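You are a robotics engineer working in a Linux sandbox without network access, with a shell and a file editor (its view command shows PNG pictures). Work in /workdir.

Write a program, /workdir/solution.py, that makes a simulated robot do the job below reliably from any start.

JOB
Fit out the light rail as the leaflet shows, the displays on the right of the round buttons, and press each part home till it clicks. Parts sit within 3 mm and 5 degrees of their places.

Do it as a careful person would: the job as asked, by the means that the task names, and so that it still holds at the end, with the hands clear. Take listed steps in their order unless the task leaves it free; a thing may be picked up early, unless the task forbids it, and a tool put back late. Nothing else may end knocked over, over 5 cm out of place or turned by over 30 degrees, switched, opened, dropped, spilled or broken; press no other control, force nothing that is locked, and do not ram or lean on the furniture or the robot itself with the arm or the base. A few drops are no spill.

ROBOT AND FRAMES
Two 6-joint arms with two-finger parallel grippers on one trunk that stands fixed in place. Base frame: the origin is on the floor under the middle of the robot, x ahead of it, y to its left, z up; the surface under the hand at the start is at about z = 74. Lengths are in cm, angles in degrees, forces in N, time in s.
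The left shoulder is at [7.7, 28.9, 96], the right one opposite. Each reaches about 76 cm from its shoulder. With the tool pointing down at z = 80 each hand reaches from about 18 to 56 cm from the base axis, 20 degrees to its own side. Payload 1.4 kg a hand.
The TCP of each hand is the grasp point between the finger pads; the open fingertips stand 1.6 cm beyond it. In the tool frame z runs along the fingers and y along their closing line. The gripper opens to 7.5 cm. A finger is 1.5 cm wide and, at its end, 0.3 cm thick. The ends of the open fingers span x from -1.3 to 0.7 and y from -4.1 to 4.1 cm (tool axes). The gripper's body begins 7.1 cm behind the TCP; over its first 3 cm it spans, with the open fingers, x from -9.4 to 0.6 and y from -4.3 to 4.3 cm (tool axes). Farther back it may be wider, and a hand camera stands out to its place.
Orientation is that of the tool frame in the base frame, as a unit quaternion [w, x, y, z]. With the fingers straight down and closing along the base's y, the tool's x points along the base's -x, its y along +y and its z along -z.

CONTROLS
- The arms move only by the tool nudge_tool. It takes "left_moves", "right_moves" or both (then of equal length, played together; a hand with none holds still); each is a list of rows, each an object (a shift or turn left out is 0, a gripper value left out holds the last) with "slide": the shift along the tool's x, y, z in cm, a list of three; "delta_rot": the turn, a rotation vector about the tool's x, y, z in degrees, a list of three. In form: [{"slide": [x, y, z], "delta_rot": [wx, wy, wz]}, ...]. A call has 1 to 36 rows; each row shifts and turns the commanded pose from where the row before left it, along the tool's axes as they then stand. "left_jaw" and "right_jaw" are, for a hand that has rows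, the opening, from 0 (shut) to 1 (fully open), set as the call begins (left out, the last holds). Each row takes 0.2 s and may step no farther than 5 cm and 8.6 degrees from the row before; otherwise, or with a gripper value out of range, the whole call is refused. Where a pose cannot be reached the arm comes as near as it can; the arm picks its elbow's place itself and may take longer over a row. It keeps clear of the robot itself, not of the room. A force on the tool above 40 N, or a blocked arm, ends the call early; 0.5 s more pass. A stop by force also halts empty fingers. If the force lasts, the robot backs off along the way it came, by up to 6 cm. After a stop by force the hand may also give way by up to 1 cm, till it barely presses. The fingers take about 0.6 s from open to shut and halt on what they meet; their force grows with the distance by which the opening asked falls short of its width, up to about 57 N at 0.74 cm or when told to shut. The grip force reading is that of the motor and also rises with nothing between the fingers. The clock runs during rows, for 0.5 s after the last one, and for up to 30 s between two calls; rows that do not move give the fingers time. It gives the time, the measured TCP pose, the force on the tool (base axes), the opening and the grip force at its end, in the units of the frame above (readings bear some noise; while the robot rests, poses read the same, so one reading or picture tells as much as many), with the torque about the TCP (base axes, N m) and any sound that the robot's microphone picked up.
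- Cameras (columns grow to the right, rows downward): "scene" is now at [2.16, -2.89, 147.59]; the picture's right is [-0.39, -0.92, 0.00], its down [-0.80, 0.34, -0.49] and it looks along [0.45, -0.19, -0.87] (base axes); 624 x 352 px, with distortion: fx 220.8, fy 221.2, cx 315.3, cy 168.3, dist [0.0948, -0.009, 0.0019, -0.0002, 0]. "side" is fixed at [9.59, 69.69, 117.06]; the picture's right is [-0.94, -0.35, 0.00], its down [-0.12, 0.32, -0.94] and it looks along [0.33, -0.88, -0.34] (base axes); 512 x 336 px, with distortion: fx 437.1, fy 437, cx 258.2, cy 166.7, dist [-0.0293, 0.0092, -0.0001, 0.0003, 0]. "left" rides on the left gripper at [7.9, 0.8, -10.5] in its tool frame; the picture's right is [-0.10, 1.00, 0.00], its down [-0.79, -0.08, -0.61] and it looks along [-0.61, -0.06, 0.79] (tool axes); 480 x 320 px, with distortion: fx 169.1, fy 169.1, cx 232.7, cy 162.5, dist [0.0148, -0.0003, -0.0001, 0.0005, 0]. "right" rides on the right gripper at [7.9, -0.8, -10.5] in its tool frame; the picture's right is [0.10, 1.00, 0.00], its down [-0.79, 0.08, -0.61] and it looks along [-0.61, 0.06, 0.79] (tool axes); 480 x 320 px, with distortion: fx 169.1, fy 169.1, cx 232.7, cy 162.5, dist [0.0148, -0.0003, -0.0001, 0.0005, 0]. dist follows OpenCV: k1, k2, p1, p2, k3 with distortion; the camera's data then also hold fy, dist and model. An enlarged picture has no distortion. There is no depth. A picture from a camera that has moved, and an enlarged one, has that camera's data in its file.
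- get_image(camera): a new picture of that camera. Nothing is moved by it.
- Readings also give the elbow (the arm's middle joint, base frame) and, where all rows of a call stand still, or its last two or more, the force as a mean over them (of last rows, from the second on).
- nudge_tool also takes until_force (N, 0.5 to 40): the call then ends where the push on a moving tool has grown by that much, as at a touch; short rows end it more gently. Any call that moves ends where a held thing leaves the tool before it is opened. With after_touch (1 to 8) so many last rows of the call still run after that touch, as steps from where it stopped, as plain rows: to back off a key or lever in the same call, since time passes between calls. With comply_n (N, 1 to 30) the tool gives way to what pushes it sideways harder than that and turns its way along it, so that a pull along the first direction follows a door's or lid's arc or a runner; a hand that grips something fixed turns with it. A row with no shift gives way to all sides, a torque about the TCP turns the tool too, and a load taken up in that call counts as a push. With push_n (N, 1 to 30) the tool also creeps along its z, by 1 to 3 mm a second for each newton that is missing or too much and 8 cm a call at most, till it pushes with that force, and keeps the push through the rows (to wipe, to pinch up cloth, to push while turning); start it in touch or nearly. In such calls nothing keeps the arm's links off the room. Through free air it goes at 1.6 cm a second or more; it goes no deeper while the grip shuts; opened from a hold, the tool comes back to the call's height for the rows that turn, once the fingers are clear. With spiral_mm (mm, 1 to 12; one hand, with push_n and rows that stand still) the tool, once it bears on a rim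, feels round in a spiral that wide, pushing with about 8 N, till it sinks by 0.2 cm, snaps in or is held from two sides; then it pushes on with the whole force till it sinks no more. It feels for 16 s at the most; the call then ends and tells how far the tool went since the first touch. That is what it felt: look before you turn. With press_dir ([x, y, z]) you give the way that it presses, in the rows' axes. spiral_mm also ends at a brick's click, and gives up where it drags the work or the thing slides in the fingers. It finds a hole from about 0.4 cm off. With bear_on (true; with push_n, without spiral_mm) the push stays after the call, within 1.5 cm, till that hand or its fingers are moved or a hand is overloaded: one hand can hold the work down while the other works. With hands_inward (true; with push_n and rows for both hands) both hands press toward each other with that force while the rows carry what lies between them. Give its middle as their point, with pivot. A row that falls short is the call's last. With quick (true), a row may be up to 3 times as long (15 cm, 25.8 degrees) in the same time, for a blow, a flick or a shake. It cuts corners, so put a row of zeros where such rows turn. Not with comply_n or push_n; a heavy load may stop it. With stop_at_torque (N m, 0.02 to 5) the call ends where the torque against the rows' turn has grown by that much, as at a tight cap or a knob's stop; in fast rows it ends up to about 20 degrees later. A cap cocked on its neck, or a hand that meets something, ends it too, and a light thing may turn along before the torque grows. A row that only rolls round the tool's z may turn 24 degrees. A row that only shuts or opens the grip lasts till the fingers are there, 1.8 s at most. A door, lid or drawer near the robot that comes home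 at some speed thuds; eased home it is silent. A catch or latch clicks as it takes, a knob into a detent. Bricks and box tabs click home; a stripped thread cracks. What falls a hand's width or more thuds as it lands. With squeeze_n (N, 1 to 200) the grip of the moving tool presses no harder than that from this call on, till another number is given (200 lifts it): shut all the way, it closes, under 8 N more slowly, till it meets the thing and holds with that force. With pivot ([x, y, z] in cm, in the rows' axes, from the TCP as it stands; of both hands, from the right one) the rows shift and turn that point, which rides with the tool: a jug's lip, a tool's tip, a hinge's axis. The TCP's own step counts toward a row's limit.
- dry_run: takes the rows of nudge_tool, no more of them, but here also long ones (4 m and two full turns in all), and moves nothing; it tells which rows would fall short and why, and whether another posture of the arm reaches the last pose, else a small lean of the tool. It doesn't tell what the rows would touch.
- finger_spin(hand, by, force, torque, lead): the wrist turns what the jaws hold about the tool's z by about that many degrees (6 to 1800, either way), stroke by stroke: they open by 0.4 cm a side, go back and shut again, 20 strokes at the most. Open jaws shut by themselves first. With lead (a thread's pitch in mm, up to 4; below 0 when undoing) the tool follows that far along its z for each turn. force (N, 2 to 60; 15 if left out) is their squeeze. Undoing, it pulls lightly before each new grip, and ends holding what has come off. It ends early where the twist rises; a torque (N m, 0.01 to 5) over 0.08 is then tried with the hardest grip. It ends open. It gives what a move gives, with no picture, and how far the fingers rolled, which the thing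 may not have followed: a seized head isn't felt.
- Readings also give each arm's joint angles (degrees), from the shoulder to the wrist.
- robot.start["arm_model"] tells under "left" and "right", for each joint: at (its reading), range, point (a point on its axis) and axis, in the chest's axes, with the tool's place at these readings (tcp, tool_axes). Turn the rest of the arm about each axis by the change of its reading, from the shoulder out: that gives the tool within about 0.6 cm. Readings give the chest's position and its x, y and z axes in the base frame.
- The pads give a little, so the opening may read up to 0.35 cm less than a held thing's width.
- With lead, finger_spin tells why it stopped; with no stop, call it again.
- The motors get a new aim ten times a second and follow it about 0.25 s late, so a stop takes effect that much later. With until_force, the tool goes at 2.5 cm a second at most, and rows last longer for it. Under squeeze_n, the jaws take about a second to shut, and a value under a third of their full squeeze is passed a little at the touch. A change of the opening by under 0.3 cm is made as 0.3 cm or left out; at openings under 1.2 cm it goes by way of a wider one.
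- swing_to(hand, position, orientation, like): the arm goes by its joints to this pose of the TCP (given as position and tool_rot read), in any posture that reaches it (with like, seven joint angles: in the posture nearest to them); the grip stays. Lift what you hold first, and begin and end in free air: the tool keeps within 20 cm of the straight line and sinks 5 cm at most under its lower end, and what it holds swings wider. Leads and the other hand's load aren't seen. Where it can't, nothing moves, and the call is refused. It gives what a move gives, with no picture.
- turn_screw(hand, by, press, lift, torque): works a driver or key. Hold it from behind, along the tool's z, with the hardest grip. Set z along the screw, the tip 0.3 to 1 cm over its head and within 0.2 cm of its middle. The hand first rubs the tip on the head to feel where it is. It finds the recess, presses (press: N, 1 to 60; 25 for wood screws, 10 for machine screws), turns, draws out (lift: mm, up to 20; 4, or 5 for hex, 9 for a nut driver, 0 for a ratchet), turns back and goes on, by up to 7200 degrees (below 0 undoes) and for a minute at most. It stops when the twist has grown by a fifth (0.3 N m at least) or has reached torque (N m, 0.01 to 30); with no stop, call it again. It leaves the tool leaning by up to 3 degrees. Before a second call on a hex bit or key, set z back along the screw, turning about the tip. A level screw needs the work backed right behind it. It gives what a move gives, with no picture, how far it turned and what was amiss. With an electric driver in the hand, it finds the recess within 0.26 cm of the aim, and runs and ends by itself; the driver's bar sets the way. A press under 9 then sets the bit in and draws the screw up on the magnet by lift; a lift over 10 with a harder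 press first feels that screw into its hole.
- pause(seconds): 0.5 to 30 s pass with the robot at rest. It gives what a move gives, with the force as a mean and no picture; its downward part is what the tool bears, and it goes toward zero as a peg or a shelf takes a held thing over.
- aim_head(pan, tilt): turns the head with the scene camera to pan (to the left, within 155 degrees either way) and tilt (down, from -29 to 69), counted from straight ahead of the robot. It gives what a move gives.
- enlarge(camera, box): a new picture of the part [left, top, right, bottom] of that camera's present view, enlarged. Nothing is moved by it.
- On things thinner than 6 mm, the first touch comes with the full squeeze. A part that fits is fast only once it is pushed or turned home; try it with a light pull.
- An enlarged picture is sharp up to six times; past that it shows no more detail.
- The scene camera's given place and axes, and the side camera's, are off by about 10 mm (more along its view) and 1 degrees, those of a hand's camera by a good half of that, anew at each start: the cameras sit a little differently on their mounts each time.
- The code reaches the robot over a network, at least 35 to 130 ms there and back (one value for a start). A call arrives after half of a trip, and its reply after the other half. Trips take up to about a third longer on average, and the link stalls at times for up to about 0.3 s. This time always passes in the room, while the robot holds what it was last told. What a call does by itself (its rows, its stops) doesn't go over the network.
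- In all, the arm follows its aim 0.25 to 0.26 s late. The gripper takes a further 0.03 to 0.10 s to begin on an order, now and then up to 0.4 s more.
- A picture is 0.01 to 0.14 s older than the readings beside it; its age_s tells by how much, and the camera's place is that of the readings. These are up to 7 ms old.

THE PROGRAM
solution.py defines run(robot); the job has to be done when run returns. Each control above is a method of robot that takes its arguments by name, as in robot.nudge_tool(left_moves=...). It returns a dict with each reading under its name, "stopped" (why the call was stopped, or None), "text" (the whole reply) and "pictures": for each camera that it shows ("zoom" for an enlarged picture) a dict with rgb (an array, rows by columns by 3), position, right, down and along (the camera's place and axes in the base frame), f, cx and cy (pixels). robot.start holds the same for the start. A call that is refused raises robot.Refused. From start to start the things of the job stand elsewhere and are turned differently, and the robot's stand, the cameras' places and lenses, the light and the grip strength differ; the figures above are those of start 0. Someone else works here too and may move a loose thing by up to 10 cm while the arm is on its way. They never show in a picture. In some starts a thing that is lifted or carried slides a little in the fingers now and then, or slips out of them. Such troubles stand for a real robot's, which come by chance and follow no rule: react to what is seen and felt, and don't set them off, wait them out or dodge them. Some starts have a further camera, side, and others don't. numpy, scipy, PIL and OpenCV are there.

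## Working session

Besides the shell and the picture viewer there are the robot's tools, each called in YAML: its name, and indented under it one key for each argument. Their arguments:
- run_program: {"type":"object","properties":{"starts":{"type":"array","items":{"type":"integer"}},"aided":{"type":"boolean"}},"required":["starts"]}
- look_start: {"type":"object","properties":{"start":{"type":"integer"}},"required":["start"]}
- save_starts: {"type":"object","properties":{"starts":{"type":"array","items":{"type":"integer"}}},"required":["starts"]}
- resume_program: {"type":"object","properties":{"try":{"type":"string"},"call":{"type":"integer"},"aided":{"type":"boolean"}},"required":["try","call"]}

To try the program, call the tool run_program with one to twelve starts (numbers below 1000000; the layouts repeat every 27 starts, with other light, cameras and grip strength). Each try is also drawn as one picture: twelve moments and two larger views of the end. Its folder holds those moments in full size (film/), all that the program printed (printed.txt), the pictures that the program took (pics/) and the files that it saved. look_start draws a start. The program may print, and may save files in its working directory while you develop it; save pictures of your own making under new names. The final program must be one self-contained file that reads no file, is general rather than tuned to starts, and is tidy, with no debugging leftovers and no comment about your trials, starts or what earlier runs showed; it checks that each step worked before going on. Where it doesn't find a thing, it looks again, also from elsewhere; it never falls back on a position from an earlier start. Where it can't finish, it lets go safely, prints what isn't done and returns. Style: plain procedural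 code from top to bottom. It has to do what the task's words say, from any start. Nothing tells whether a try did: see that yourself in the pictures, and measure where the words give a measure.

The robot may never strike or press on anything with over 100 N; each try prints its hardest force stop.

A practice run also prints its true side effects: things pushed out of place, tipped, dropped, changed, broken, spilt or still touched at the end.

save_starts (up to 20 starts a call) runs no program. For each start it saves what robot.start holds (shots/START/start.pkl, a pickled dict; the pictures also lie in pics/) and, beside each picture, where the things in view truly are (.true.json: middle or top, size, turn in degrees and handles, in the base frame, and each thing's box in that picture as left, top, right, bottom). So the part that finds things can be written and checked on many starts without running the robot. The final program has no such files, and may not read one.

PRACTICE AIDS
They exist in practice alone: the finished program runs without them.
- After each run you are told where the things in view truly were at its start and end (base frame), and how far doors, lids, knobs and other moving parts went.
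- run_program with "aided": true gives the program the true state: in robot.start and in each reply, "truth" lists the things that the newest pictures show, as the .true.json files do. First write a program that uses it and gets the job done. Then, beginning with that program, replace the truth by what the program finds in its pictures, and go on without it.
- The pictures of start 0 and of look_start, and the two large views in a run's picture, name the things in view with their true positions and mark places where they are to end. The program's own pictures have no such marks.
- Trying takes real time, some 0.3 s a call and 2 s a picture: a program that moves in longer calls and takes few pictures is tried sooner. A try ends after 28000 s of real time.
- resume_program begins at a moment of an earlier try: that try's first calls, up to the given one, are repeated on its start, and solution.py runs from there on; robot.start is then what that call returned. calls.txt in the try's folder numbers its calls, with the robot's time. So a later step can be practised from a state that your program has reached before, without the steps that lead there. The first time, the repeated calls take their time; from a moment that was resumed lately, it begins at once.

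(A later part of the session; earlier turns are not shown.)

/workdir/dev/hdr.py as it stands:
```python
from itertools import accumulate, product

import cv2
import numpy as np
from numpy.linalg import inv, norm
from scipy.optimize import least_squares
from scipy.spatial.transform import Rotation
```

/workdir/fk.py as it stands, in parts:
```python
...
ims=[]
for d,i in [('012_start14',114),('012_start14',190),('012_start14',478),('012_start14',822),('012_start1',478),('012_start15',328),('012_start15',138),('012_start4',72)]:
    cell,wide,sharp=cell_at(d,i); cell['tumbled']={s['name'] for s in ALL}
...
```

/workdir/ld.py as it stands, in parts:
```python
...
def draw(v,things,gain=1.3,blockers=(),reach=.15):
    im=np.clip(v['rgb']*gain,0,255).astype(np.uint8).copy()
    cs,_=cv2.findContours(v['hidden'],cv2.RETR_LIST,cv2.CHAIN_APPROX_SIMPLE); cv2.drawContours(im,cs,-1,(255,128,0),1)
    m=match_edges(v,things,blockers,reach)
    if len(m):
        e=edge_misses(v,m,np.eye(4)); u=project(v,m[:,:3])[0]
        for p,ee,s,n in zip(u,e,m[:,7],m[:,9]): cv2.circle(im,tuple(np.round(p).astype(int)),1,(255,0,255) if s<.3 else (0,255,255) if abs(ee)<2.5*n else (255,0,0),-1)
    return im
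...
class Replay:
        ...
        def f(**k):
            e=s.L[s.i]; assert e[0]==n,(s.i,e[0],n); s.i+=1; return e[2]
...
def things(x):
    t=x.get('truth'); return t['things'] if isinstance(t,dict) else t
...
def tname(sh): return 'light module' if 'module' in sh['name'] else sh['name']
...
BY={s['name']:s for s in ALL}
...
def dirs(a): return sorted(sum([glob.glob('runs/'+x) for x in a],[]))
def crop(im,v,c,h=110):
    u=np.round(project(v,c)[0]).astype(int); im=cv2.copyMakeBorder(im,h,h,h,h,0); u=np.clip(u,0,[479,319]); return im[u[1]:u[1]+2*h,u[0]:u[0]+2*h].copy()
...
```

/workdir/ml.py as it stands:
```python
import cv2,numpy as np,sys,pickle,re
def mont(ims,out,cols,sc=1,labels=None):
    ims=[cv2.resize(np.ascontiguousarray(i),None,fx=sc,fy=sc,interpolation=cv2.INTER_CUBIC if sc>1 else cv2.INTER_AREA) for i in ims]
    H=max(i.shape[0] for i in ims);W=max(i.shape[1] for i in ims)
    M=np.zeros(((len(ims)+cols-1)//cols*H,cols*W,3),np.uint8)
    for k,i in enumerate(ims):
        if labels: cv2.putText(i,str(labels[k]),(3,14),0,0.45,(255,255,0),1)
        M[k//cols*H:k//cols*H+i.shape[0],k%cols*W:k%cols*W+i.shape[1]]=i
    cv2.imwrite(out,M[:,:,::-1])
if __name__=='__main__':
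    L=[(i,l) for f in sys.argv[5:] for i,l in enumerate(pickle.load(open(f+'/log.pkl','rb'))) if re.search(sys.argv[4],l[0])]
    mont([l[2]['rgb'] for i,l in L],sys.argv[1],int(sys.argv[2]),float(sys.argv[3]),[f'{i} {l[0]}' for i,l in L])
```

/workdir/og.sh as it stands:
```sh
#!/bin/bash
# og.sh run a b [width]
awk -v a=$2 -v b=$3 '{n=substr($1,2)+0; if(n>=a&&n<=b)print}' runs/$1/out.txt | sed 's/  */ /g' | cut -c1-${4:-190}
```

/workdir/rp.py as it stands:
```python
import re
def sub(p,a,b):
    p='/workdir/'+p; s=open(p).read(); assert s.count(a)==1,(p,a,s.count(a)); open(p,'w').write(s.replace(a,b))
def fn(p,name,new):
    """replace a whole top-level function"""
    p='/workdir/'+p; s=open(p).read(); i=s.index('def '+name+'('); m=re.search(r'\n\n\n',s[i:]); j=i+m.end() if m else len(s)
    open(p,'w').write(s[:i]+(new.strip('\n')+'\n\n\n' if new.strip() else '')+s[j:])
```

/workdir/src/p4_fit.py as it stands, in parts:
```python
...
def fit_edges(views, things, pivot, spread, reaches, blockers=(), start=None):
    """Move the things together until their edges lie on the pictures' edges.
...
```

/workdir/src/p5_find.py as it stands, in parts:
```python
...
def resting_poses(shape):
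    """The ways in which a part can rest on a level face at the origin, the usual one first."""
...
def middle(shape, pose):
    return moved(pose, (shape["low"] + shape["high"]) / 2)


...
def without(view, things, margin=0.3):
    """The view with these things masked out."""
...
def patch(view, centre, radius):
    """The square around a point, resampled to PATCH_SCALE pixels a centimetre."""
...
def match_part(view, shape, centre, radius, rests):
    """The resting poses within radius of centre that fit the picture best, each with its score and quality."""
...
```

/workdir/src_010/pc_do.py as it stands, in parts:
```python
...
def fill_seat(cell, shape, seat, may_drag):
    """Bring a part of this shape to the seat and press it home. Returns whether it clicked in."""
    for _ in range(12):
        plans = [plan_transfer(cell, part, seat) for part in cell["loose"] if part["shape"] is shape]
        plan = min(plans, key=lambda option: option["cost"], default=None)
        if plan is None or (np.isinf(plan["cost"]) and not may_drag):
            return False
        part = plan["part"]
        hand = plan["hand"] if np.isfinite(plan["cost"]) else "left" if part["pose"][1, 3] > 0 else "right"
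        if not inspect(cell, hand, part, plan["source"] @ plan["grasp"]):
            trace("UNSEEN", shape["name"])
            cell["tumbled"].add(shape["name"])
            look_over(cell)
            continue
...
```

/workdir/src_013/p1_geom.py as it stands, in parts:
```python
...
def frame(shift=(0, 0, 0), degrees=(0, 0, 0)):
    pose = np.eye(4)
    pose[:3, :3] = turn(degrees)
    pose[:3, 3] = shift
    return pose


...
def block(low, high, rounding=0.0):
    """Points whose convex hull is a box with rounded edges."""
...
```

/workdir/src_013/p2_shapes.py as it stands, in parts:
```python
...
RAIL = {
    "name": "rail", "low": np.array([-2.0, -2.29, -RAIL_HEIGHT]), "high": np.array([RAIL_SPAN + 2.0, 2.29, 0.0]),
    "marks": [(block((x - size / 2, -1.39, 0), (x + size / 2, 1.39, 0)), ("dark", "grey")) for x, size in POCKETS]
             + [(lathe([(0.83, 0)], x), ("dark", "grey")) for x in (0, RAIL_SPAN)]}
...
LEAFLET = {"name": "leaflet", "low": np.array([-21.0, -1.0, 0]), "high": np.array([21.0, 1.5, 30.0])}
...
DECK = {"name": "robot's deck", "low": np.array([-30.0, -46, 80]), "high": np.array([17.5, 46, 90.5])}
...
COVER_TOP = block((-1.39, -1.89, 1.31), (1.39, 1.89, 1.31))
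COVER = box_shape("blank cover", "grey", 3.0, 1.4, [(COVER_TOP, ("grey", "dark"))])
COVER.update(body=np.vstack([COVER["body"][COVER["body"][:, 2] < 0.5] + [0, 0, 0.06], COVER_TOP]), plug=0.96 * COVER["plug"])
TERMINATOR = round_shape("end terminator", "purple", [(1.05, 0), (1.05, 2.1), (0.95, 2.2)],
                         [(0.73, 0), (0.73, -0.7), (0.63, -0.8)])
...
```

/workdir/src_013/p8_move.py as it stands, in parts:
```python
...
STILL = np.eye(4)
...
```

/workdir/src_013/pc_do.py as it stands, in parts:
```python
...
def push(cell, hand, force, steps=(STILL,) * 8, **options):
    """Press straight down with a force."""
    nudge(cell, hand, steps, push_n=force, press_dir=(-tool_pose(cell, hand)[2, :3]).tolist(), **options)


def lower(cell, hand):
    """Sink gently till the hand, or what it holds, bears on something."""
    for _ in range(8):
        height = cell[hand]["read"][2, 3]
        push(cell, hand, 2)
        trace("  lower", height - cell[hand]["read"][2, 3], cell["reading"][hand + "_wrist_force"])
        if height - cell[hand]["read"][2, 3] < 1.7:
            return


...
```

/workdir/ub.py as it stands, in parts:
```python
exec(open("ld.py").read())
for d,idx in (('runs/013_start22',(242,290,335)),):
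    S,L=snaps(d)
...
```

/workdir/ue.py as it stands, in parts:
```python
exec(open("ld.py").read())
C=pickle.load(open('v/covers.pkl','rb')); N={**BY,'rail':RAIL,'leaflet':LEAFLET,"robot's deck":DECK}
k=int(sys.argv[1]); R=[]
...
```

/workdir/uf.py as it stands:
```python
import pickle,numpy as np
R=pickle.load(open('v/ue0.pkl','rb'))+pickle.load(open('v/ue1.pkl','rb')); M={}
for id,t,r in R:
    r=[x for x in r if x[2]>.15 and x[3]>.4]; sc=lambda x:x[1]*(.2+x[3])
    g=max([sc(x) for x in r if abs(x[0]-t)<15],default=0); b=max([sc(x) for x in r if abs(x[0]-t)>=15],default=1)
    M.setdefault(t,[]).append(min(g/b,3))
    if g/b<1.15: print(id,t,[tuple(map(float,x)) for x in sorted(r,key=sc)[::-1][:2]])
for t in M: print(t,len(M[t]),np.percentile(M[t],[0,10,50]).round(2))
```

```bash
cd /workdir && cp src_013/p5_find.py src/p5_find.py && cat > ud.py <<'E'
exec(open("ld.py").read())
C=pickle.load(open('v/covers.pkl','rb')); N={**BY,'rail':RAIL,'leaflet':LEAFLET,"robot's deck":DECK}
ids=[('012_start14',i) for i in (278,158,962)]+[('012_start15',1796),('012_start15',1491),('012_start4',131),('013_start26',205),('013_start22',290)]
ims=[]
for c in C:
    if c['id'] in ids:
        v=c['v']; shape=COVER; others=[(N[n],p) for n,p in c['others']]; centre=c['c']
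        masked=without(patch(v,centre,10),others); found=match_part(masked,shape,centre,3,resting_poses(shape)[1:2])
        if not found: print(c['id'],'none'); ims.append(cv2.resize(draw(masked,[]),(440,440))); continue
        m=found[0]; f=fit_edges([v],[(shape,m['pose'])],frame(middle(shape,m['pose'])),np.array([.5,.5,.4,.6,.6,8]),(0.7,0.4,0.25,0.15),others)
        P=f['motion']@m['pose']; print(c['id'],m['quality'],f['share'],middle(shape,P))
        ims.append(cv2.resize(crop(draw(v,[(shape,P)]),v,middle(shape,P),70),(440,440),interpolation=cv2.INTER_NEAREST))
mont(ims,'v/a.png',4,.9)
E
OMP_NUM_THREADS=1 python ud.py
```

```text
('012_start14', 158) 0.7084295605580102 0.6282051282051282 [ 60.973 -18.234  74.789]
('012_start14', 278) none
('012_start14', 962) 0.09374963669549852 0.9365079365079365 [ 24.007 -18.359  75.035]
('012_start15', 1491) 0.8216783079793755 0.6547619047619048 [ 54.628 -22.606  73.865]
('012_start15', 1796) 0.7965720942169711 0.6875 [ 46.914 -25.08   74.109]
('012_start4', 131) 0.8079119710183053 0.7051282051282052 [ 32.507 -10.223  74.772]
('013_start22', 290) 0.829549010873538 0.47674418604651164 [ 38.532 -26.419  73.905]
('013_start26', 205) 0.8492180933277327 0.5740740740740741 [52.135 -4.137 74.32 ]
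```

View /workdir/v/a.png

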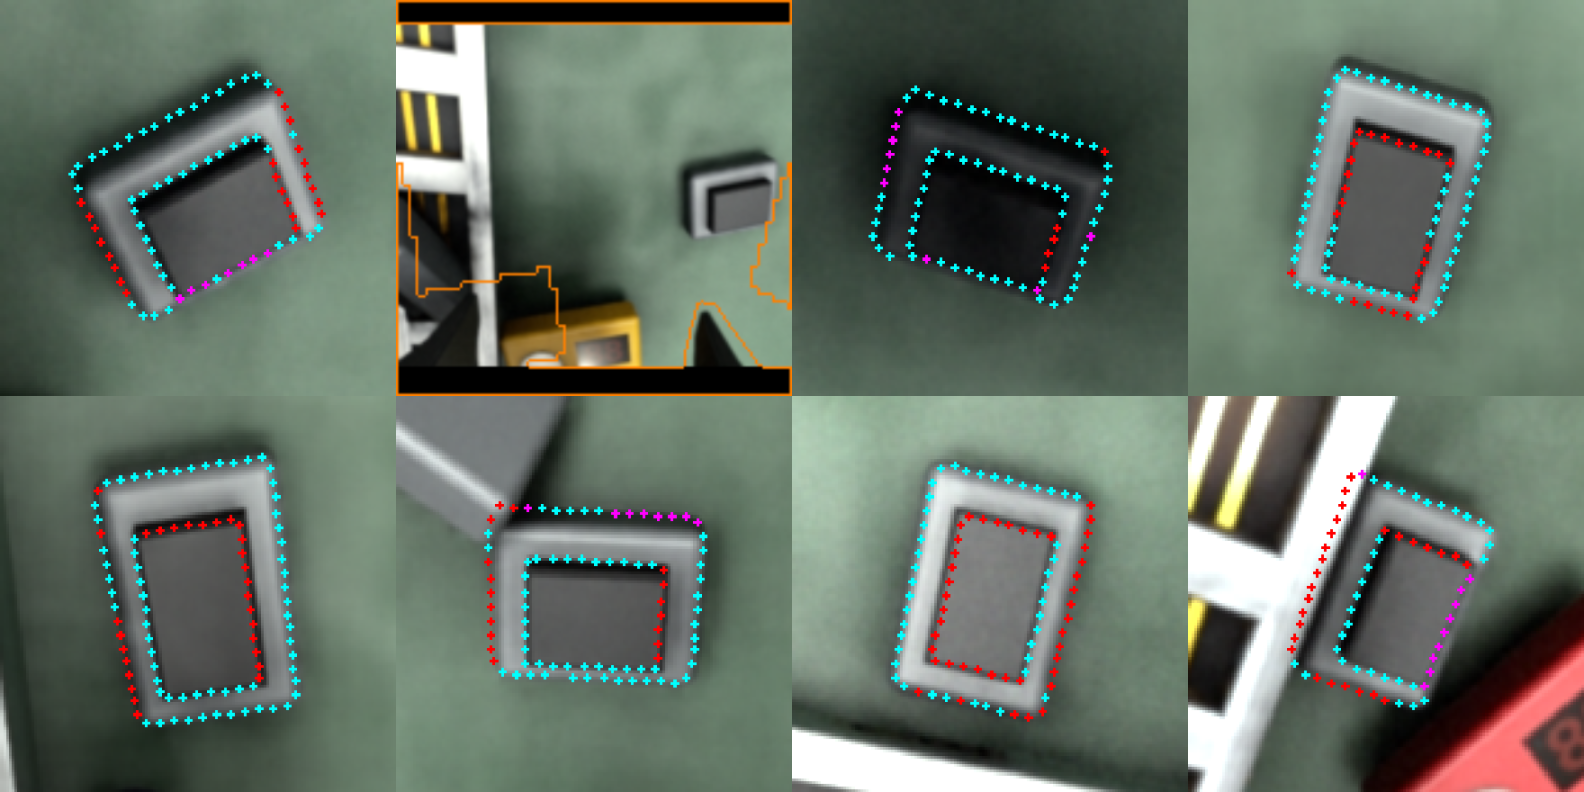

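```bash
cd /workdir && python - <<'E'
from rp import *
sub('src/p2_shapes.py','''COVER.update(body=np.vstack([COVER["body"][COVER["body"][:, 2] < 0.5] + [0, 0, 0.06], COVER_TOP]), plug=0.96 * COVER["plug"])
''','''COVER["body"] = np.vstack([COVER["body"][COVER["body"][:, 2] < 0.5] + [0, 0, 0.06], COVER_TOP])
COVER["plug"] = block((-0.94, -1.36, -0.77), (0.94, 1.36, 0))
''')
E
export OMP_NUM_THREADS=1; time (python ue.py 0 & python ue.py 1; wait); python uf.py | tail -32
```

```text
('010_start8', 96) 0 [(0.0, 968.0, 0.76, 0.62, 31.0), (180.0, 981.0, 0.81, 0.51, 43.0)]
('012_start14', 338) 180 []
('012_start14', 772) 180 []
('012_start14', 1508) 180 []
('012_start4', 140) 49 [(49.0, 984.0, 0.92, 0.84, 58.0), (0.0, 1157.0, 0.89, 0.64, 44.0)]
('013_start22', 712) 90 [(90.0, 573.0, 0.44, 0.65, 31.0), (90.0, 521.0, 0.35, 0.66, 44.0)]
('013_start26', 209) 180 [(180.0, 711.0, 0.78, 0.53, 25.0), (90.0, 527.0, 0.69, 0.77, 38.0)]
('013_start26', 284) 49 [(49.0, 872.0, 0.9, 0.95, 62.0), (0.0, 1014.0, 0.9, 0.67, 44.0)]
('013_start26', 376) 49 [(49.0, 885.0, 0.9, 0.95, 61.0), (0.0, 1022.0, 0.88, 0.67, 43.0)]
('009_start3', 311) 49 [(49.0, 942.0, 0.78, 0.86, 59.0), (0.0, 1099.0, 0.73, 0.63, 43.0)]
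('012_start14', 278) 180 []
('012_start14', 962) 180 [(49.0, 475.0, 0.21, 0.63, 28.0), (49.0, 397.0, 0.23, 0.72, 35.0)]
('012_start14', 1282) 180 [(180.0, 316.0, 0.43, 0.54, 21.0), (180.0, 271.0, 0.37, 0.59, 30.0)]
('012_start15', 253) 0 [(0.0, 1041.0, 0.85, 0.58, 32.0), (46.0, 867.0, 0.81, 0.63, 37.0)]
('012_start15', 338) 0 [(0.0, 1083.0, 0.84, 0.63, 33.0), (46.0, 946.0, 0.89, 0.67, 42.0)]
('012_start4', 131) 180 [(180.0, 1000.0, 0.79, 0.82, 57.0), (0.0, 853.0, 0.67, 0.93, 53.0)]
('013_start20', 168) 90 [(90.0, 633.0, 0.56, 0.56, 36.0), (49.0, 661.0, 0.66, 0.48, 25.0)]
('013_start22', 717) 90 [(90.0, 555.0, 0.4, 0.68, 32.0), (90.0, 544.0, 0.36, 0.65, 43.0)]
('013_start24', 229) 49 [(49.0, 873.0, 0.83, 0.95, 62.0), (0.0, 987.0, 0.84, 0.78, 39.0)]
('013_start26', 325) 90 [(90.0, 336.0, 0.56, 0.94, 24.0), (0.0, 396.0, 0.47, 0.66, 19.0)]
0 132 [1.09 1.38 1.74]
90 26 [1.07 1.13 1.69]
49 20 [1.04 1.09 1.28]
180 70 [0.   1.11 1.38]
55 1 [1.65 1.65 1.65]
real	2m5.802s
user	4m3.627s
sys	0m1.710s
```

```bash
cd /workdir && cat src/p7_hand.py src/p8_move.py; cat u6.py; cat oi.py
```

```text
# ---------------------------------------------------------------- the hand in its own camera

OPENING = 7.5
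FINGERTIP = np.array([0.6, 0.15, 1.5])
POINT = np.zeros((1, 4))


def finger_clouds(opening):
    """Convex clouds, in the tool frame, that cover the fingers and the gripper's body."""
    def slab(z, back, thick):
        return block((back, opening / 2, z), (0.7, opening / 2 + thick, z))

    finger = [np.vstack([slab(1.6, -1.3, 0.35), slab(-1.5, -3.6, 1.1)]),
              np.vstack([slab(-1.5, -3.6, 1.1), slab(-5.0, -9.0, 2.8), slab(-7.1, -9.4, 2.8)])]
    return [cloud * [1, side, 1] for cloud in finger for side in (-1, 1)] + [block((-9.4, -4.6, -10.5), (0.7, 4.6, -6.2))]


def hide_hand(view, tool, opening):
    for cloud in finger_clouds(opening):
        paint(view["hidden"], project(view, moved(tool, cloud))[0], grow=2 + view["lens"][0, 0] / 150)


def find_fingertips(views):
    """The two open fingertips' pixels, from pictures in which only the background differs."""
    light = np.max([view["rgb"].max(axis=2) / np.median(view["rgb"][..., 1]) for view in views], axis=0)
    dark = cv2.morphologyEx((light < 0.55).astype(np.uint8), cv2.MORPH_OPEN, np.ones((3, 3), np.uint8))
    _, labels, stats, _ = cv2.connectedComponentsWithStats(dark)
    fingers = sorted(set(labels[-1]) - {0}, key=lambda label: -stats[label, cv2.CC_STAT_AREA])[:2]
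    tips = []
    for label in fingers:
        rows, columns = np.nonzero(labels == label)
        tips.append((columns[rows < rows.min() + 3].mean(), rows.min() - 0.5))
    return np.array(sorted(tips))


def fit_mount(view, mount, tips):
    """The camera's pose in the tool frame that puts the fingertips on these pixels."""
    ends = (FINGERTIP + [0, OPENING / 2, 0]) * [[1, -1, 1], [1, 1, 1]]

    def misses(six):
        return np.r_[(project(dict(view, pose=mount @ untwist(six)), ends)[0] - tips).ravel() / 0.5,
                     six / [0.3, 0.3, 0.6, 0.35, 0.35, 0.35]]

    return mount @ untwist(least_squares(misses, np.zeros(6)).x)


def hand_spheres(opening):
    """Centres and radii, in the tool frame, of spheres that fill the fingers, gripper, camera and wrist."""
    spheres = [(8.7, 0, -11.5, 2.6), (4, 0, -11, 1.8), (-4.4, 0, -11, 4.2), (-4.4, 0, -16.6, 4.5), (-4.4, 0, -23, 5)]
    spheres += [(x, y, -7.8, 2.2) for x in (-7.7, -4.4, -1.1) for y in (-2.8, 0, 2.8)]
    for z, back, radius in ((1.4, -1.3, 0.2), (0.6, -1.9, 0.28), (-0.4, -2.7, 0.4), (-1.5, -3.6, 0.55),
                            (-3.2, -6.4, 0.95), (-5.0, -9.2, 1.4)):
        spheres += [(x, side * (opening / 2 + radius), z, radius)
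                    for x in np.linspace(back + radius, 0.7 - radius, 4) for side in (-1, 1)]
    return np.array(spheres)


def part_spheres(shape, pose):
    points = moved(pose, block(shape["low"] - [0, 0, PLUG], shape["high"]))
    points = np.vstack([points, (points[:4] + points[4:]) / 2])
    return np.c_[points, np.zeros(len(points))]


def clearance(tools, spheres, things, floor=TABLE):
    """For each tool pose, the least gap between the spheres and the things or the floor."""
    centres = spheres[:, :3] @ tools[:, :3, :3].transpose(0, 2, 1) + tools[:, None, :3, 3]
    gaps = centres[..., 2] - floor
    for shape, pose in things:
        local = moved(inv(pose), centres.reshape(-1, 3)).reshape(centres.shape)
        gaps = np.minimum(gaps, norm(local - local.clip(shape["low"], shape["high"]), axis=-1))
    return (gaps - spheres[:, 3]).min(axis=1)


# ---------------------------------------------------------------- moving the arms
# The dict cell holds all that is known: the last reading, each arm's calibration and the things' poses.

ROW_CM, ROW_DEGREES, MOST_ROWS = 3.5, 7.5, 36
STILL = np.eye(4)


def note(cell, reply):
    """Keep the readings of a reply, and what it tells of parts that click in or pop out."""
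    heard = str(reply.get("heard"))
    cell["clicked"] |= "snap" in heard or "click" in heard
    cell["upset"] |= "pop" in heard
    for hand in SIDES:
        read = frame(reply[hand + "_position"])
        read[:3, :3] = Rotation.from_quat(np.roll(reply[hand + "_tool_rot"], -1)).as_matrix()
        cell[hand].update(read=read, jaws=reply[hand + "_gripper_width"])
        for seat in cell["seats"]:
            seat["shaken"] |= "pop" in heard and norm((seat["pose"] - read)[:2, 3]) < 8
    cell["reading"] = reply


def as_true(cell, hand, read):
    return bent_pose(cell[hand]["errors"], *posture(hand, read))


def as_read(cell, hand, true):
    read = true
    for _ in range(4):
        read = read @ inv(as_true(cell, hand, read)) @ true
    return read


def tool_pose(cell, hand):
    return as_true(cell, hand, cell[hand]["read"])


def nearest_hand(point):
    return "left" if point[1] > 0 else "right"


def reach_margin(cell, hand, tools):
    """Degrees that the joints have to spare at these true tool poses."""
    errors = cell[hand]["errors"]
    return solve_joints(hand, inv(stand_error(errors)) @ tools, errors[6:12])[1]


def open_seats(cell):
    return [seat for seat in cell["seats"] if not seat["filled"]]


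def fixed_things(cell, but=None):
    return [(RAIL, cell["rail"])] + [(seat["shape"], seat["pose"]) for seat in cell["seats"] if seat["filled"] and seat is not but]


def loose_things(cell, but=None):
    return cell["obstacles"] + [(part["shape"], part["pose"]) for part in cell["loose"] if part is not but]


def nudge(cell, hand, steps, **options):
    """Run steps, given as motions in the tool frame. Returns whether they ran without a stop."""
    rows = [{"slide": six[:3].tolist(), "delta_rot": six[3:].tolist()} for six in map(twist, steps)]
    for first in range(0, len(rows), MOST_ROWS):
        reply = cell["robot"].nudge_tool(**{hand + "_moves": rows[first:first + MOST_ROWS]}, **options)
        note(cell, reply)
        if reply["stopped"]:
            return False
    return True


def straight(motion, stride):
    """Steps of at most stride that make up a motion along a straight line."""
    six = twist(motion)
    count = int(max(norm(six[:3]) / stride, norm(six[3:]) / ROW_DEGREES)) + 1
    return [inv(untwist(six * k / count)) @ untwist(six * (k + 1) / count) for k in range(count)]


def move(cell, hand, goal, stride=1.5, tolerance=1.0):
    """Go straight to a true pose, making up for what the arm falls short. Returns whether it got there."""
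    read = as_read(cell, hand, goal)
    for _ in range(3):
        if not nudge(cell, hand, straight(inv(cell[hand]["read"]) @ read, stride) + [STILL]):
            return False
        miss = norm((cell[hand]["read"] - read)[:3, 3])
        if miss < tolerance:
            break
    return miss < max(tolerance, 0.6)


def set_jaws(cell, hand, width):
    nudge(cell, hand, [STILL] * 2, **{hand + "_jaw": float(np.clip(width / OPENING, 0, 1))})
    cell[hand]["loaded"] = width == 0 and cell[hand]["jaws"] > 0.8


def travel(cell, hand, goal, load=None):
    """Go by the joints to a true pose, in an arc just high enough to clear everything."""
    first, last = (solve_joints(hand, pose)[0] for pose in (cell[hand]["read"], as_read(cell, hand, goal)))
    spheres = hand_spheres(cell[hand]["jaws"])
    spheres = spheres if load is None else np.vstack([spheres, part_spheres(*load)])
    phase = np.linspace(0, np.pi, 12 + int(np.abs(last - first).max() / 3))
    level = first + np.outer((1 - np.cos(phase)) / 2, last.clip(JOINT_LOW, JOINT_HIGH) - first)
    errors = [inv(pose) @ as_true(cell, hand, pose) for pose in (link_frames(hand, joints)[-1] for joints in level)]
    for lift in range(0, 42, 3):
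        path = [link_frames(hand, joints)[-1] for joints in level - np.outer(np.sin(phase), [0, lift, 0, 0, 0, 0])]
        gaps = clearance(np.matmul(path, errors), spheres, fixed_things(cell) + loose_things(cell))
        wanted = np.minimum(np.interp(phase, [0, np.pi], gaps[[0, -1]]) - 0.2 + 2 * np.sin(phase), 2)
        if np.all(gaps >= wanted):
            break
    corners = [cell[hand]["read"]]
    for pose, following in zip(path[1:], path[2:]):
        if len(straight(inv(corners[-1]) @ following, ROW_CM)) > 1:
            corners.append(pose)
    legs = [inv(start) @ end for start, end in zip(corners, corners[1:] + path[-1:])]
    ran = nudge(cell, hand, [step for leg in legs for step in straight(leg, ROW_CM)] + [STILL])
    return ran and norm((tool_pose(cell, hand) - goal)[:3, 3]) < 2


def parking_pose(hand):
    return frame((12, 52 * SIDES[hand], 100), (0, 0, 75 * SIDES[hand])) @ DOWN


def park(cell, hand):
    """Take a hand out of the other's way and out of the scene camera's view."""
    goal = parking_pose(hand)
    if norm((cell[hand]["read"] - goal)[:3, 3]) < 3:
        return
    if cell["rail"] is not None:
        travel(cell, hand, as_true(cell, hand, goal))
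    else:
        orientation = np.roll(Rotation.from_matrix(goal[:3, :3]).as_quat(), 1)
        note(cell, cell["robot"].swing_to(hand=hand, position=goal[:3, 3].tolist(), orientation=orientation.tolist()))


def make_way(cell, hand):
    for other in SIDES:
        if other != hand:
            park(cell, other)


exec(open("ld.py").read())
trace=lambda *a:None
old=track_held
exec(open('cand.py').read())
rows=pickle.load(open('/tmp/rows.pkl','rb')); E={}
for r in rows:
    if sys.argv[1] not in r['seq'][0]['name']: continue
    o=[]
    for f in (old,track_held):
        plan=dict(hand='h',part={'shape':BY[r['seq'][0]['name']]},held=r['seq'][0]['held'])
        for k,s in enumerate(r['seq']):
            tool_pose=lambda c,h:s['tool']; f(None,plan,sview(s),0.06 if k else 0.25)
        t,cen=r['true'][-1]; e=s['tool'][:3,:3]@(moved(plan['held'],cen)-t); fw=s['tool'][:3,0]*[1,1,0]; fw/=norm(fw)
        o.append([e@fw,e@s['tool'][:3,1],e[2]])
    o=np.array(o); E.setdefault(tname(plan['part']['shape']),[]).append(o)
    if np.abs(o[:,0]).max()>0.22: print(r['d'],r['seq'][0]['i'],s['name'],o.round(2).tolist())
for n,o in E.items(): o=np.array(o); print(n,len(o),'mean',o.mean(0).round(2).tolist(),'rms',np.sqrt((o**2).mean(0)).round(2).tolist())
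# oi.py run idx : an insertion, estimate against truth
from ld import *
import re
for a in sys.argv[1:]:
    if '_' in a: d='runs/'+a; S,L=snaps(d); O=open(d+'/out.txt').read().splitlines(); E=things(next(e[2] for e in L[::-1] if e[0]=='get_image' and e[1]['camera']=='scene')); continue
    i0=int(a); s=next(s for s in S if s['i']>i0 and s['target'] is not None); home=min(E,key=lambda t:norm(moved(s['W'],t['centre'])-middle(s['shape'],s['target'])))['centre']; print('==',d[5:],a,s['name']); prev=None; n=0
    for l in O:
        m=re.match(r'\[(\d+)\]\s+(\w+) (.*)',l)
        if not m or int(m[1])<=i0: continue
        i=int(m[1])
        if m[2] in('seen','DONE','LOST'): break
        T=[t for t in things(L[i-1][2]) or [] if t['name']==tname(s['shape'])]; t=min(T,key=lambda t:norm(np.subtract(t['centre'],home))) if T else None
        e=t and (np.subtract(t['centre'],home)@s['target'][:3,:3]).round(1); line=re.sub(' +',' ',l)[:85]+(f" | true {e} {t['yaw']} {t['tilt']}" if t else '')
        if m[2] in('held','slid'):
            if n in(0,i): n=i; print(re.sub(' +',' ',l))
            hl=l.split(']')[-1] if m[2]=='held' else hl
        if m[2]=='off': prev=line+' held'+hl
        if m[2]=='pushed': print(prev)
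        if m[2] in('pushed','spiral','pressed'): print(line)
```

```bash
cd /workdir && cat src/pb_plan.py src/p9_survey.py
```

```text
# ---------------------------------------------------------------- planning

PAD = np.array([-0.1, 0, 0.6])
TIP_CORNERS = [(-1.3, 0, 1.6), (0.7, 0, 1.6)]
JAW_GAP = 1.7
STAGING_COST = 2.5


def grip_width(shape, grasp):
    return np.abs(grasp[..., :3, 1]).round() @ np.ptp(np.vstack([shape["body"], shape["plug"]]), axis=0)


def list_grasps(shape):
    """Tool poses in the part's frame, each with the fingers as deep as the table and the rail allow."""
    centre, half = (shape["low"] + shape["high"]) / 2, (shape["high"] - shape["low"]) / 2
    closings = [frame(centre, (0, 0, yaw)) for yaw in range(0, 360, 180 if shape["round"] else 90)]
    closings += [frame(centre + [0, 0, shape["plug"][:, 2].min() / 2], (roll, 0, 0)) for roll in (-90, 90)]
    grasps = []
    for closing, tilt in product(closings, range(-180, 180, 5)):
        grasp = closing @ frame(degrees=(0, tilt, 0)) @ DOWN @ frame(-PAD)
        way = grasp[:3, 2]
        tips = (moved(grasp, TIP_CORNERS) - centre) * np.sign(way)
        excess = np.maximum(tips.max(axis=0) - half + 0.25, 0) * (np.abs(way) > 0.45)
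        grasps.append(frame(-np.sign(way) * excess) @ grasp)
    return np.array(grasps)


def hover_pose(tool):
    return raised(tool @ frame((0, 0, -3)), 2.5)


def stance_costs(cell, part, poses, grasps, seated):
    """How awkward it is to hold the part at each pose (rows) with each hand and grasp (columns)."""
    tools, widths = poses[:, None] @ grasps, grip_width(part["shape"], grasps)
    tilt = np.degrees(np.arccos(np.clip(-tools[..., 2, 2], -1, 1)))
    usable = (tilt < 63) & (np.abs(tools[..., 2, 1]) < 0.1)
    costs = np.full((len(SIDES),) + tilt.shape, np.inf)
    for cost, hand in zip(costs, SIDES):
        spare = np.minimum(reach_margin(cell, hand, tools[usable]), reach_margin(cell, hand, hover_pose(tools[usable])))
        cost[usable] = np.where(spare > 4, 3 * ramp(spare, 18, 4) ** 2, np.inf)
    for width in np.unique(widths[np.isfinite(costs).any(axis=(0, 1))]):
        some = np.isfinite(costs).any(axis=0) & (widths == width)
        spheres = hand_spheres(width if seated else min(width + JAW_GAP, OPENING))
        known, unsure = (fixed_things(cell), []) if seated else ([], fixed_things(cell))
        floor = TABLE if seated else lowest(part["shape"], poses[0])
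        gap = np.minimum(*(clearance(stance, spheres, unsure + loose_things(cell, part), -np.inf)
                           for stance in (tools[some], hover_pose(tools[some]))))
        free = (clearance(tools[some], spheres, known, floor) > 0.12) & (gap > 0)
        costs[:, some] += np.where(free, 3 * ramp(gap, 1.2, 0) ** 2, np.inf)
    insecure = (widths + JAW_GAP > OPENING) | (np.abs(grasps[:, 2, 1]) > 0.5)
    camera_low = tools[..., 2, 0] < 0
    return np.hstack(costs + insecure + (tilt / (np.where(camera_low, 20, 28) if seated else 50)) ** 2)


def free_spots(cell, part):
    """A few frames on the bare mat between the arms where the part may be set down."""
    spots = np.array([frame((x, y, TABLE)) for x in range(30, 62, 2) for y in range(-24, 25, 2)])
    room = clearance(raised(spots, 1), POINT, fixed_things(cell) + loose_things(cell, part), -np.inf)
    room *= np.mean([in_sight(cell["mat"], project(cell["mat"], spots[:, :3, 3] + point)[0], 0)
                     for point in lathe([(1.5, 0), (3, 0), (4.5, 0)])[::2]], axis=0) > 0.9
    distance = np.max([norm((spots[:, :3, 3] - arm_base(hand))[:, :2], axis=1) for hand in SIDES], axis=0)
    chosen = []
    for index in np.argsort(distance - 4 * np.minimum(room, 8)):
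        if room[index] > 5 and len(chosen) < 4 and all(norm(spots[index] - spot) > 9 for spot in chosen):
            chosen.append(spots[index])
    return chosen


def staging_poses(cell, part):
    """Poses in which the part may be set down to be taken anew."""
    rests = resting_poses(part["shape"])
    if rests[0][2, :3] @ part["pose"][2, :3] > 0.9:
        rests = rests[:1]
    elif part["pose"][2, 2] < -0.9:  # Upside down, it is let go just short of its side and tips onto it.
        rests += [stood(part["shape"], tilt) for tilt in ((100, 0), (0, 100))]
    return np.array([spot @ frame(degrees=(0, 0, yaw)) @ rest
                     for spot, yaw, rest in product(free_spots(cell, part), range(0, 360, 20), rests)]).reshape(-1, 4, 4)


def plan_transfer(cell, part, seat):
    """The first leg of the easiest way of a part to its seat, by way of staging spots where need be."""
    grasps = list_grasps(part["shape"])
    sources, targets = twins(part["shape"], part["pose"]), twins(part["shape"], seat)
    taking, fitting = stance_costs(cell, part, sources, grasps, False), stance_costs(cell, part, targets, grasps, True)
    leaving = fitting
    if (taking.min(axis=0) + fitting.min(axis=0)).min() > STAGING_COST:
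        spots = staging_poses(cell, part)
        staging, targets = stance_costs(cell, part, spots, grasps, False), np.concatenate([targets, spots])
        for _ in range(4):
            onward = (staging + leaving.min(axis=0)).min(axis=1, keepdims=True)
            leaving = np.vstack([fitting, staging + STAGING_COST + onward])
    totals = taking.min(axis=0) + leaving.min(axis=0)
    best = np.argmin(totals)
    target = np.argmin(leaving[:, best])
    return {"cost": totals[best], "part": part, "hand": list(SIDES)[best // len(grasps)], "grasp": grasps[best % len(grasps)],
            "source": sources[np.argmin(taking[:, best])], "target": targets[target], "final": target < len(fitting)}


def list_seats(cell, modules):
    """The place of every part on the finished rail, the narrow ones before their wide neighbours."""
    row = [(COVER, x) for x, _ in POCKETS[2::2]] + [(TERMINATOR, RAIL_SPAN), (TERMINATOR, 0)]
    row += [(module, x) for module, (x, _) in zip(modules, POCKETS[1::2])] + [(CONTROLLER, POCKETS[0][0])]
    places = [(shape, cell["rail"] @ frame((x, 0, 0))) for shape, x in row]
    places.append((BEACON, places[-1][1] @ SOCKET))
    return [{"shape": shape, "pose": pose, "filled": False, "clicked": False, "shaken": False} for shape, pose in places]


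# ---------------------------------------------------------------- surveying the bench

def mat_pixels(view):
    """Pixels of the middle of the bench, most of which show the mat."""
    pixels = project(view, [(x, y, TABLE) for x in np.arange(28, 62, 0.5) for y in np.arange(-40, 35, 0.5)])[0]
    return sample(view["rgb"], pixels[in_sight(view, pixels)][None])


def balanced_gains(picture, pose):
    return white_balance(mat_pixels(make_view(picture, pose, np.ones(3, np.float32))))


def scene_views(cell, zoom=4):
    """The scene camera's view, and a sharper one of the bench that is joined from enlarged pictures."""
    picture = cell["robot"].get_image(camera="scene")["pictures"]["scene"]
    pose = cell["scene error"] @ camera_pose(picture)
    gains = balanced_gains(picture, pose)
    wide = make_view(picture, pose, gains)
    size = np.array(wide["hidden"].shape[::-1]) // zoom
    aim = project(dict(wide, pose=camera_pose(picture)), WORK_CENTRE - [1, 8, 0])[0]
    corner = np.round(aim - size * [1.4, 0.95]).astype(int)
    warp = np.array([[zoom, 0, -zoom * corner[0]], [0, zoom, -zoom * corner[1]], [0, 0, 1.0]])
    extent = tuple(int(pixels) for pixels in zoom * size * [2.8, 1.9])
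    blurred = cv2.warpAffine(wide["rgb"], warp[:2], extent)
    sharp = {"rgb": blurred.copy(), "lens": warp @ wide["lens"], "pose": pose, "hidden": np.zeros(extent[::-1], np.uint8)}
    for place in product(range(3), range(2)):
        start = corner + np.round(0.9 * size * place).astype(int)
        reply = cell["robot"].enlarge(camera="scene", box=np.r_[start, start + size].tolist())
        tile = make_view(reply["pictures"]["zoom"], pose, gains)
        onto = (sharp["lens"] @ inv(tile["lens"]))[:2]
        rgb = cv2.warpAffine(tile["rgb"], onto, extent)
        filled = cv2.warpAffine(np.ones(tile["hidden"].shape, np.float32), onto, extent) > 0.999
        sharp["rgb"][filled] = rgb[filled] * np.median((blurred[filled] + 1) / (rgb[filled] + 1), axis=0)
    return wide, sharp


def find_rail(cell, wide, sharp):
    """Find the rail, and take its being level on the table to correct the scene camera."""
    pivot = frame(WORK_CENTRE, (0, 0, -90))
    guess = pivot @ frame((-RAIL_SPAN / 2, 0, 0))
    for spread, tries in (([14, 8, 1, 0.01, 0.01, 8], 50000), ([16, 10, 1.5, 0.01, 0.01, 30], 300000)):
        rough = search_rail(wide, guess, pivot, np.array(spread), tries) @ guess
        fit = fit_edges([sharp], [(RAIL, rough)], rough @ frame((RAIL_SPAN / 2, 0, 0)),
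                        np.array([1, 1, 1, 0.1, 1, 2]), (0.8, 0.5, 0.3, 0.25))
        if fit["share"] > 0.65:
            seen = fit["motion"] @ rough
            cell["rail"] = frame((*seen[:2, 3], TABLE + RAIL_HEIGHT), (0, 0, heading(seen[:, 0])))
            cell["scene error"] = cell["rail"] @ inv(seen)
            wide["pose"] = sharp["pose"] = cell["scene error"] @ sharp["pose"]
            return True
    return False


def find_leaflet(cell, wide):
    """Find the leaflet behind the rail, and return the modules in the order in which it shows them."""
    paper = cv2.morphologyEx(wide["rgb"][..., 0], cv2.MORPH_CLOSE, np.ones((5, 5)))
    paper = ramp(paper / np.percentile(mat_pixels(wide)[..., 0], 80), 0.9, 1.6) - 0.4
    pivot = cell["rail"] @ frame((RAIL_SPAN / 2, 21, -RAIL_HEIGHT))
    grid = np.array([(x, 0, z) for x in np.arange(-23.25, 23.3, 1.5) for z in np.arange(-2.25, 32.3, 1.5)])
    inset = np.minimum(grid - LEAFLET["low"], LEAFLET["high"] - grid)[:, ::2].min(axis=1)
    rim, weights, guess = grid[inset < 3], np.sign(inset[inset < 3]), pivot @ LEAFLET_LEAN
    pose = search_bright(wide, paper, moved(guess, rim), weights, pivot, np.array([10, 5, 0.1, 1, 0.3, 15]), 30000) @ guess
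    cell["obstacles"] = [(DECK, np.eye(4)), (LEAFLET, pose), (LEAFLET_STAND, pose @ inv(LEAFLET_LEAN))]
    contrast = 2 * np.mean(sample(paper, project(wide, moved(pose, rim[None]))[0]) * weights)
    page = np.array([[(x, 0, z) for x in np.arange(-20, 20, 0.3)] for z in np.arange(2, 29, 0.3)])
    page = sample(wide["rgb"], project(wide, moved(pose, page))[0])
    peaks = [cv2.minMaxLoc(cv2.blur(likeness(page, module["colour"]), (9, 5))) for module in MODULES]
    trace("leaflet", contrast, min(peak[1] for peak in peaks))
    if contrast < 0.2 or min(peak[1] for peak in peaks) < 0.4:
        return None
    return [MODULES[index] for index in np.argsort([peak[3][0] for peak in peaks])]


def presence(cell, view, seat):
    """How much a picture speaks for (up to 1) or against (down to -1) a seat holding its part."""
    shape = seat["shape"]
    near = patch(view, middle(shape, seat["pose"]), 6)
    labels, maps = sketch(near, shape, seat["pose"]), evidence(near, shape)
    covered = sum(likeness(near["rgb"], colour) for colour in HUES if colour != shape["colour"]) > 0.5
    covered = cv2.morphologyEx(np.uint8(covered), cv2.MORPH_OPEN, np.ones((7, 7)))
    return np.where(covered, 0.25, np.choose(labels, [0] + maps[:5]))[(labels > 0) & (labels != 4)].mean()


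def find_stray(cell, shape, others):
    """Points that fill the outline of a part that rests askew or on the rail, level with its middle; or None."""
    view = cell["bench"]
    sign, alike = likeness(view["rgb"], shape["colour"]) > 0.5, [thing for thing in others if thing[0] is not RAIL]
    if shape["colour"] in HUES:
        alike = [(other, pose) for other, pose in alike if other is shape or "colour" not in other]
    else:
        change = np.log((view["rgb"] + 20) / (cell["first look"] + 20))
        sign &= np.abs(change - np.median(change)).max(axis=2) > 0.12
    sign &= without(view, alike, 0.5)["hidden"] == 0
    count, labels = cv2.connectedComponents(np.uint8(cv2.blur(np.float32(sign), (9, 9)) > 0.5))
    blobs = []
    for label in range(1, count):
        filled = np.zeros_like(view["hidden"])
        paint(filled, np.argwhere(labels == label)[:, ::-1])
        pixels = np.argwhere(filled)[:, ::-1]
        centre = on_level(view, pixels.mean(axis=0), TABLE + 1.5)
        size = len(pixels) * (project(view, centre)[1] / view["lens"][0, 0]) ** 2
        in_reach = norm((centre - arm_base(nearest_hand(centre)))[:2]) < 74
        if in_reach and np.prod((shape["high"] - shape["low"])[:2]) / 3 < size < 70:
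            blobs.append(pixels)
    if not blobs:
        return None
    pixels, levels = max(blobs, key=len), np.arange(TABLE + 9, TABLE, -0.1)
    ray = np.array([frame(on_level(view, pixels.mean(axis=0), level)) for level in levels])
    return on_level(view, pixels, levels[np.argmax(clearance(raised(ray, -0.6), POINT, others) < 0.6)])


def survey(cell, sharp):
    """Note where the parts for the open seats lie, and where the mat is free of anything else."""
    mat = cv2.morphologyEx(np.uint8(likeness(cv2.blur(sharp["rgb"], (5, 5)), "mat") > 0.5), cv2.MORPH_OPEN, np.ones((9, 9)))
    _, labels, stats, _ = cv2.connectedComponentsWithStats(mat)
    bench = np.zeros_like(mat)
    paint(bench, np.argwhere(labels == 1 + np.argmax(stats[1:, cv2.CC_STAT_AREA]))[:, ::-1])
    cell.setdefault("first look", sharp["rgb"])
    cell["bench"], cell["loose"] = dict(sharp, hidden=1 - bench), []
    missing = []
    for shape in MODULES + [BEACON, TERMINATOR, CONTROLLER, COVER]:
        wanted, others = sum(seat["shape"] is shape for seat in open_seats(cell)), fixed_things(cell) + loose_things(cell)
        if wanted:
            area = without(cell["bench"], others)["hidden"] == 0
            matches = find_parts(sharp, shape, others, area, shape["name"] in cell["tumbled"])[:wanted]
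            cell["loose"] += [{"shape": shape, "pose": match["pose"], "seen by": [], "match": match} for match in matches]
            missing += [shape] * (wanted - len(matches))
    for shape in missing:
        points, rest = find_stray(cell, shape, fixed_things(cell) + loose_things(cell)), resting_poses(shape)[0]
        trace("STRAY", shape["name"], None if points is None else points.mean(axis=0))
        if points is not None:
            pose = frame(points.mean(axis=0) - middle(shape, rest)) @ rest
            cell["loose"].append({"shape": shape, "pose": pose, "seen by": [], "perched": points[0, 2] > TABLE + 2})
    cell["mat"] = dict(sharp, hidden=1 - (mat | without(sharp, loose_things(cell), 0.8)["hidden"]))
```

```bash
cd /workdir && python - <<'E'
from rp import *
sub('src/pc_do.py','''    for _ in range(8):
        height = cell[hand]["read"][2, 3]
        push(cell, hand, 2)
''','''    for _ in range(12):
        height = cell[hand]["read"][2, 3]
        push(cell, hand, 4, [STILL] * 16)
''')
sub('src/pc_do.py','''        if height - cell[hand]["read"][2, 3] < 1.7:''','''        if height - cell[hand]["read"][2, 3] < 1.2:''')
sub('src/pc_do.py','''        lower(cell, hand)
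        push(cell, hand, 2, straight''','''        push(cell, hand, 2)
        push(cell, hand, 2, straight''')
E
OMP_NUM_THREADS=1 python oi.py 013_start26 610 790 660 013_start25 575 013_start24 85 2>&1 | cut -c1-210
```

```text
== 013_start26 610 blue module
== 013_start26 790 red module
[797] held [-0.04 -0.02 0.1 0.09 0.15 0.03] 0.79 80
== 013_start26 660 blue module
[661] held [ 0.01 0. -0.02 0.01 -0.15 0.02] 0.99 139
[677] off [ 0.08 -0.08 1.54 0.04 -0.31 -0.02] | true [ 0.2 -0.1  1.2] -90.0 2 held 0.96 130
[678] pushed [ 0.11 -0.08 1.57 0.14 -0.36 0.08] [1.9, -1.3, 16.9] 1150.2 | true [ 0.2 -0.1  1.2] -90.0 2
[679] spiral [-0. -0.03 0.65 2.23 5.38 -0.18] [-1.7, 0.2, 3.4] 1154.2 / [0.01, -0.06, | true [ 0.1 -0.   0.2] -90.0 4
== 013_start25 575 zone controller
[582] held [ 0.1 -0.01 0.05 -0.29 -0.37 0.24] 0.91 63
== 013_start24 85 blank cover
```

```bash
cd /workdir && OMP_NUM_THREADS=1 python oi.py 013_start26 618 796 013_start25 581 013_start24 90 2>&1 | cut -c1-210; ./og.sh 013_start26 600 690 130 | grep -v "rail\|slid"
```

```text
== 013_start26 618 blue module
[620] held [ 0.03 0. 0.04 0.12 -0.02 -0.11] 0.94 98
== 013_start26 796 red module
[797] held [-0.04 -0.02 0.1 0.09 0.15 0.03] 0.79 80
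== 013_start25 581 zone controller
[582] held [ 0.1 -0.01 0.05 -0.29 -0.37 0.24] 0.91 63
== 013_start24 90 blank cover
[600] held [ 0. -0. -0. 0. -0. 0.] 0.94 17
[600] off [0.01 0.21 0.97 0.31 0.05 0.28]
[603] held [ 0. -0. -0. 0. -0.01 0. ] 0.94 17
[603] off [-0.06 -0.15 1.26 -0.32 0.01 0.22]
[604] SOUND snap
[604] pushed [-0.13 0.13 -0.12 1.2 3.59 0.15] [-9.3, 10.9, 15.3] 1044.7
[607] DONE end terminator
[611] seen [ 0.32 0.03 0.31 0.02 0.06 -0.06] 0.58 0.99
[611] blue module right 2.61 False [10, 10] [ 30.67 -22.04] [ 30. -10.]
[613] check [ 0.08 0.03 0.14 -0.02 -0.01 -0.19] 0.96
[616] at [0.06 0.07 0.05 0.06 0.12 0.15] [-1.5, -0.9, 1.3]
[617] shut 3.90
[620] held [ 0.03 0. 0.04 0.12 -0.02 -0.11] 0.94 98
[622] held [-0.01 -0. 0.01 0.01 0.03 -0.04] 0.92 94
[624] lower 0.54 [-0.1, -0.7, 3.1]
[624] down [ 0.07 0.06 0.35 0.03 -0.56 0.04] [-0.1, -0.7, 3.1]
[631] seen [-0.09 0.67 0.2 0.22 -0.34 0.2 ] 0.75 0.86
[631] blue module left 0.00 True [0, 0] [ 30.31 -10.6 ] [47.66 8.76]
[633] check [ 0.17 0.16 0.36 -0.05 0.07 0.07] 0.99
[637] at [-0.11 0.1 -0.07 0.08 -0.14 0.11] [-0.4, 0.4, 1.2]
[638] shut 3.90
[641] held [-0.19 -0.01 -0.02 0.02 -0.11 -0.09] 0.99 138
[644] held [-0.02 0. 0.01 -0.01 0.11 0. ] 0.95 132
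[644] off [ 0.2 0.04 6.9 0.13 0.06 -0.55]
[647] held [-0. 0. 0. -0. 0.07 0. ] 0.94 132
[647] off [ 0.18 -0.05 2.3 0.06 0.23 -0.02]
[650] held [ 0.01 -0. -0.01 -0. 0.03 0. ] 0.98 136
[650] off [ 0.14 -0.11 1.6 0.22 0.12 0.02]
[653] held [ 0. -0. -0. -0. 0.03 -0.01] 0.95 132
[653] off [ 0.12 -0.13 1.52 -0.39 -0.7 0.35]
[656] held [ 0.01 0. -0.01 0. 0.01 -0.01] 0.95 131
[656] off [ 0.12 -0.12 1.53 -0.34 -0.37 0.2 ]
[657] pushed [ 0.15 -0.11 1.51 -0.27 -0.36 0.14] [-0.6, -1.3, 14.0] 1120.4
[658] spiral [-0.15 -0.56 1.14 3.26 5.08 0. ] [-1.5, -1.7, 21.9] 1137.6 / [-0.46, 0.03, -0.28]
[661] held [ 0.01 0. -0.02 0.01 -0.15 0.02] 0.99 139
[661] off [-0.09 -0.45 1.28 3. 5.05 -0.21]
[665] held [-0. 0. 0. 0.01 -0.05 0.02] 0.98 136
[665] off [0.04 0.26 7.01 0.42 0.42 0.19]
[668] held [ 0. 0. -0. 0.01 -0.02 0.01] 0.96 132
[668] off [-0.04 -0.11 2.46 -0.23 0.31 -0.09]
[671] held [ 0. -0. -0.01 0. -0.01 0.01] 0.96 132
[671] off [ 0.09 -0.09 1.56 -0.32 -0.03 -0.08]
[674] held [ 0. -0. 0. 0. -0.01 -0. ] 0.96 132
[674] off [ 0.09 -0.09 1.55 0.03 -0.24 -0.05]
[677] held [ 0. 0. 0. 0.01 -0.02 0. ] 0.96 130
[677] off [ 0.08 -0.08 1.54 0.04 -0.31 -0.02]
[678] pushed [ 0.11 -0.08 1.57 0.14 -0.36 0.08] [1.9, -1.3, 16.9] 1150.2
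[679] STOP in row 8 (left hand): it sank and bears again, or is held from two sides
[679] spiral [-0. -0.03 0.65 2.23 5.38 -0.18] [-1.7, 0.2, 3.4] 1154.2 / [0.01, -0.06, -1.02]
[682] held [ 0.01 0. -0.02 0.01 -0.21 0.04] 0.99 139
[682] off [-0.04 -0. 0.52 2.07 5.28 -0.28]
[685] held [-0. -0. 0.01 0.03 -0.37 0.02] 0.99 138
[687] lower 0.62 [0.7, -2.6, 2.6]
[687] down [ 0.08 -0.05 0.44 0.05 0.4 0.04] [0.7, -2.6, 2.6]
```

```bash
cd /workdir && cat > ug.py <<'E'
from ld import *
import re
for d in dirs(['010_*','011_*','012_*','013_*']):
    L=pickle.load(open(d+'/log.pkl','rb'))[1]; S=pickle.load(open(d+'/snap.pkl','rb')); O=open(d+'/out.txt').read()
    for s in S:
        if s['by2']=='sits_in':
            m=re.search(r'\[%d\]\s+off \[(.*)\]'%s['i'],O)
            if not m: continue
            T=[t for t in things(L[s['i']-1][2]) or [] if t['name']==tname(BY[s['name']])]
            t=min(T,key=lambda t:norm(t['centre']-s['target'][:3,3])) if T else None
            o=np.array(m[1].split(),float); home={'blank cover':76.7,'light module':76.95,'end terminator':77.1,'zone controller':77.2,'beacon':80.3}[tname(BY[s['name']])]
            if o[2]>.25 or norm(o[:2])>.3 or t and t['centre'][2]-home>.25: print(d[5:],s['i'],s['name'],round(norm(o[:2]),2),o[2],o[3:5].round(),'| true',t and (round(t['centre'][2]-home,1),t['tilt']))
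E
OMP_NUM_THREADS=1 python ug.py
```

```text
Traceback (most recent call last):
  File "/workdir/ug.py", line 4, in <module>
    L=pickle.load(open(d+'/log.pkl','rb'))[1]; S=pickle.load(open(d+'/snap.pkl','rb')); O=open(d+'/out.txt').read()
                  ~~~~^^^^^^^^^^^^^^^^^^^
FileNotFoundError: [Errno 2] No such file or directory: 'runs/011_start7/log.pkl'
```

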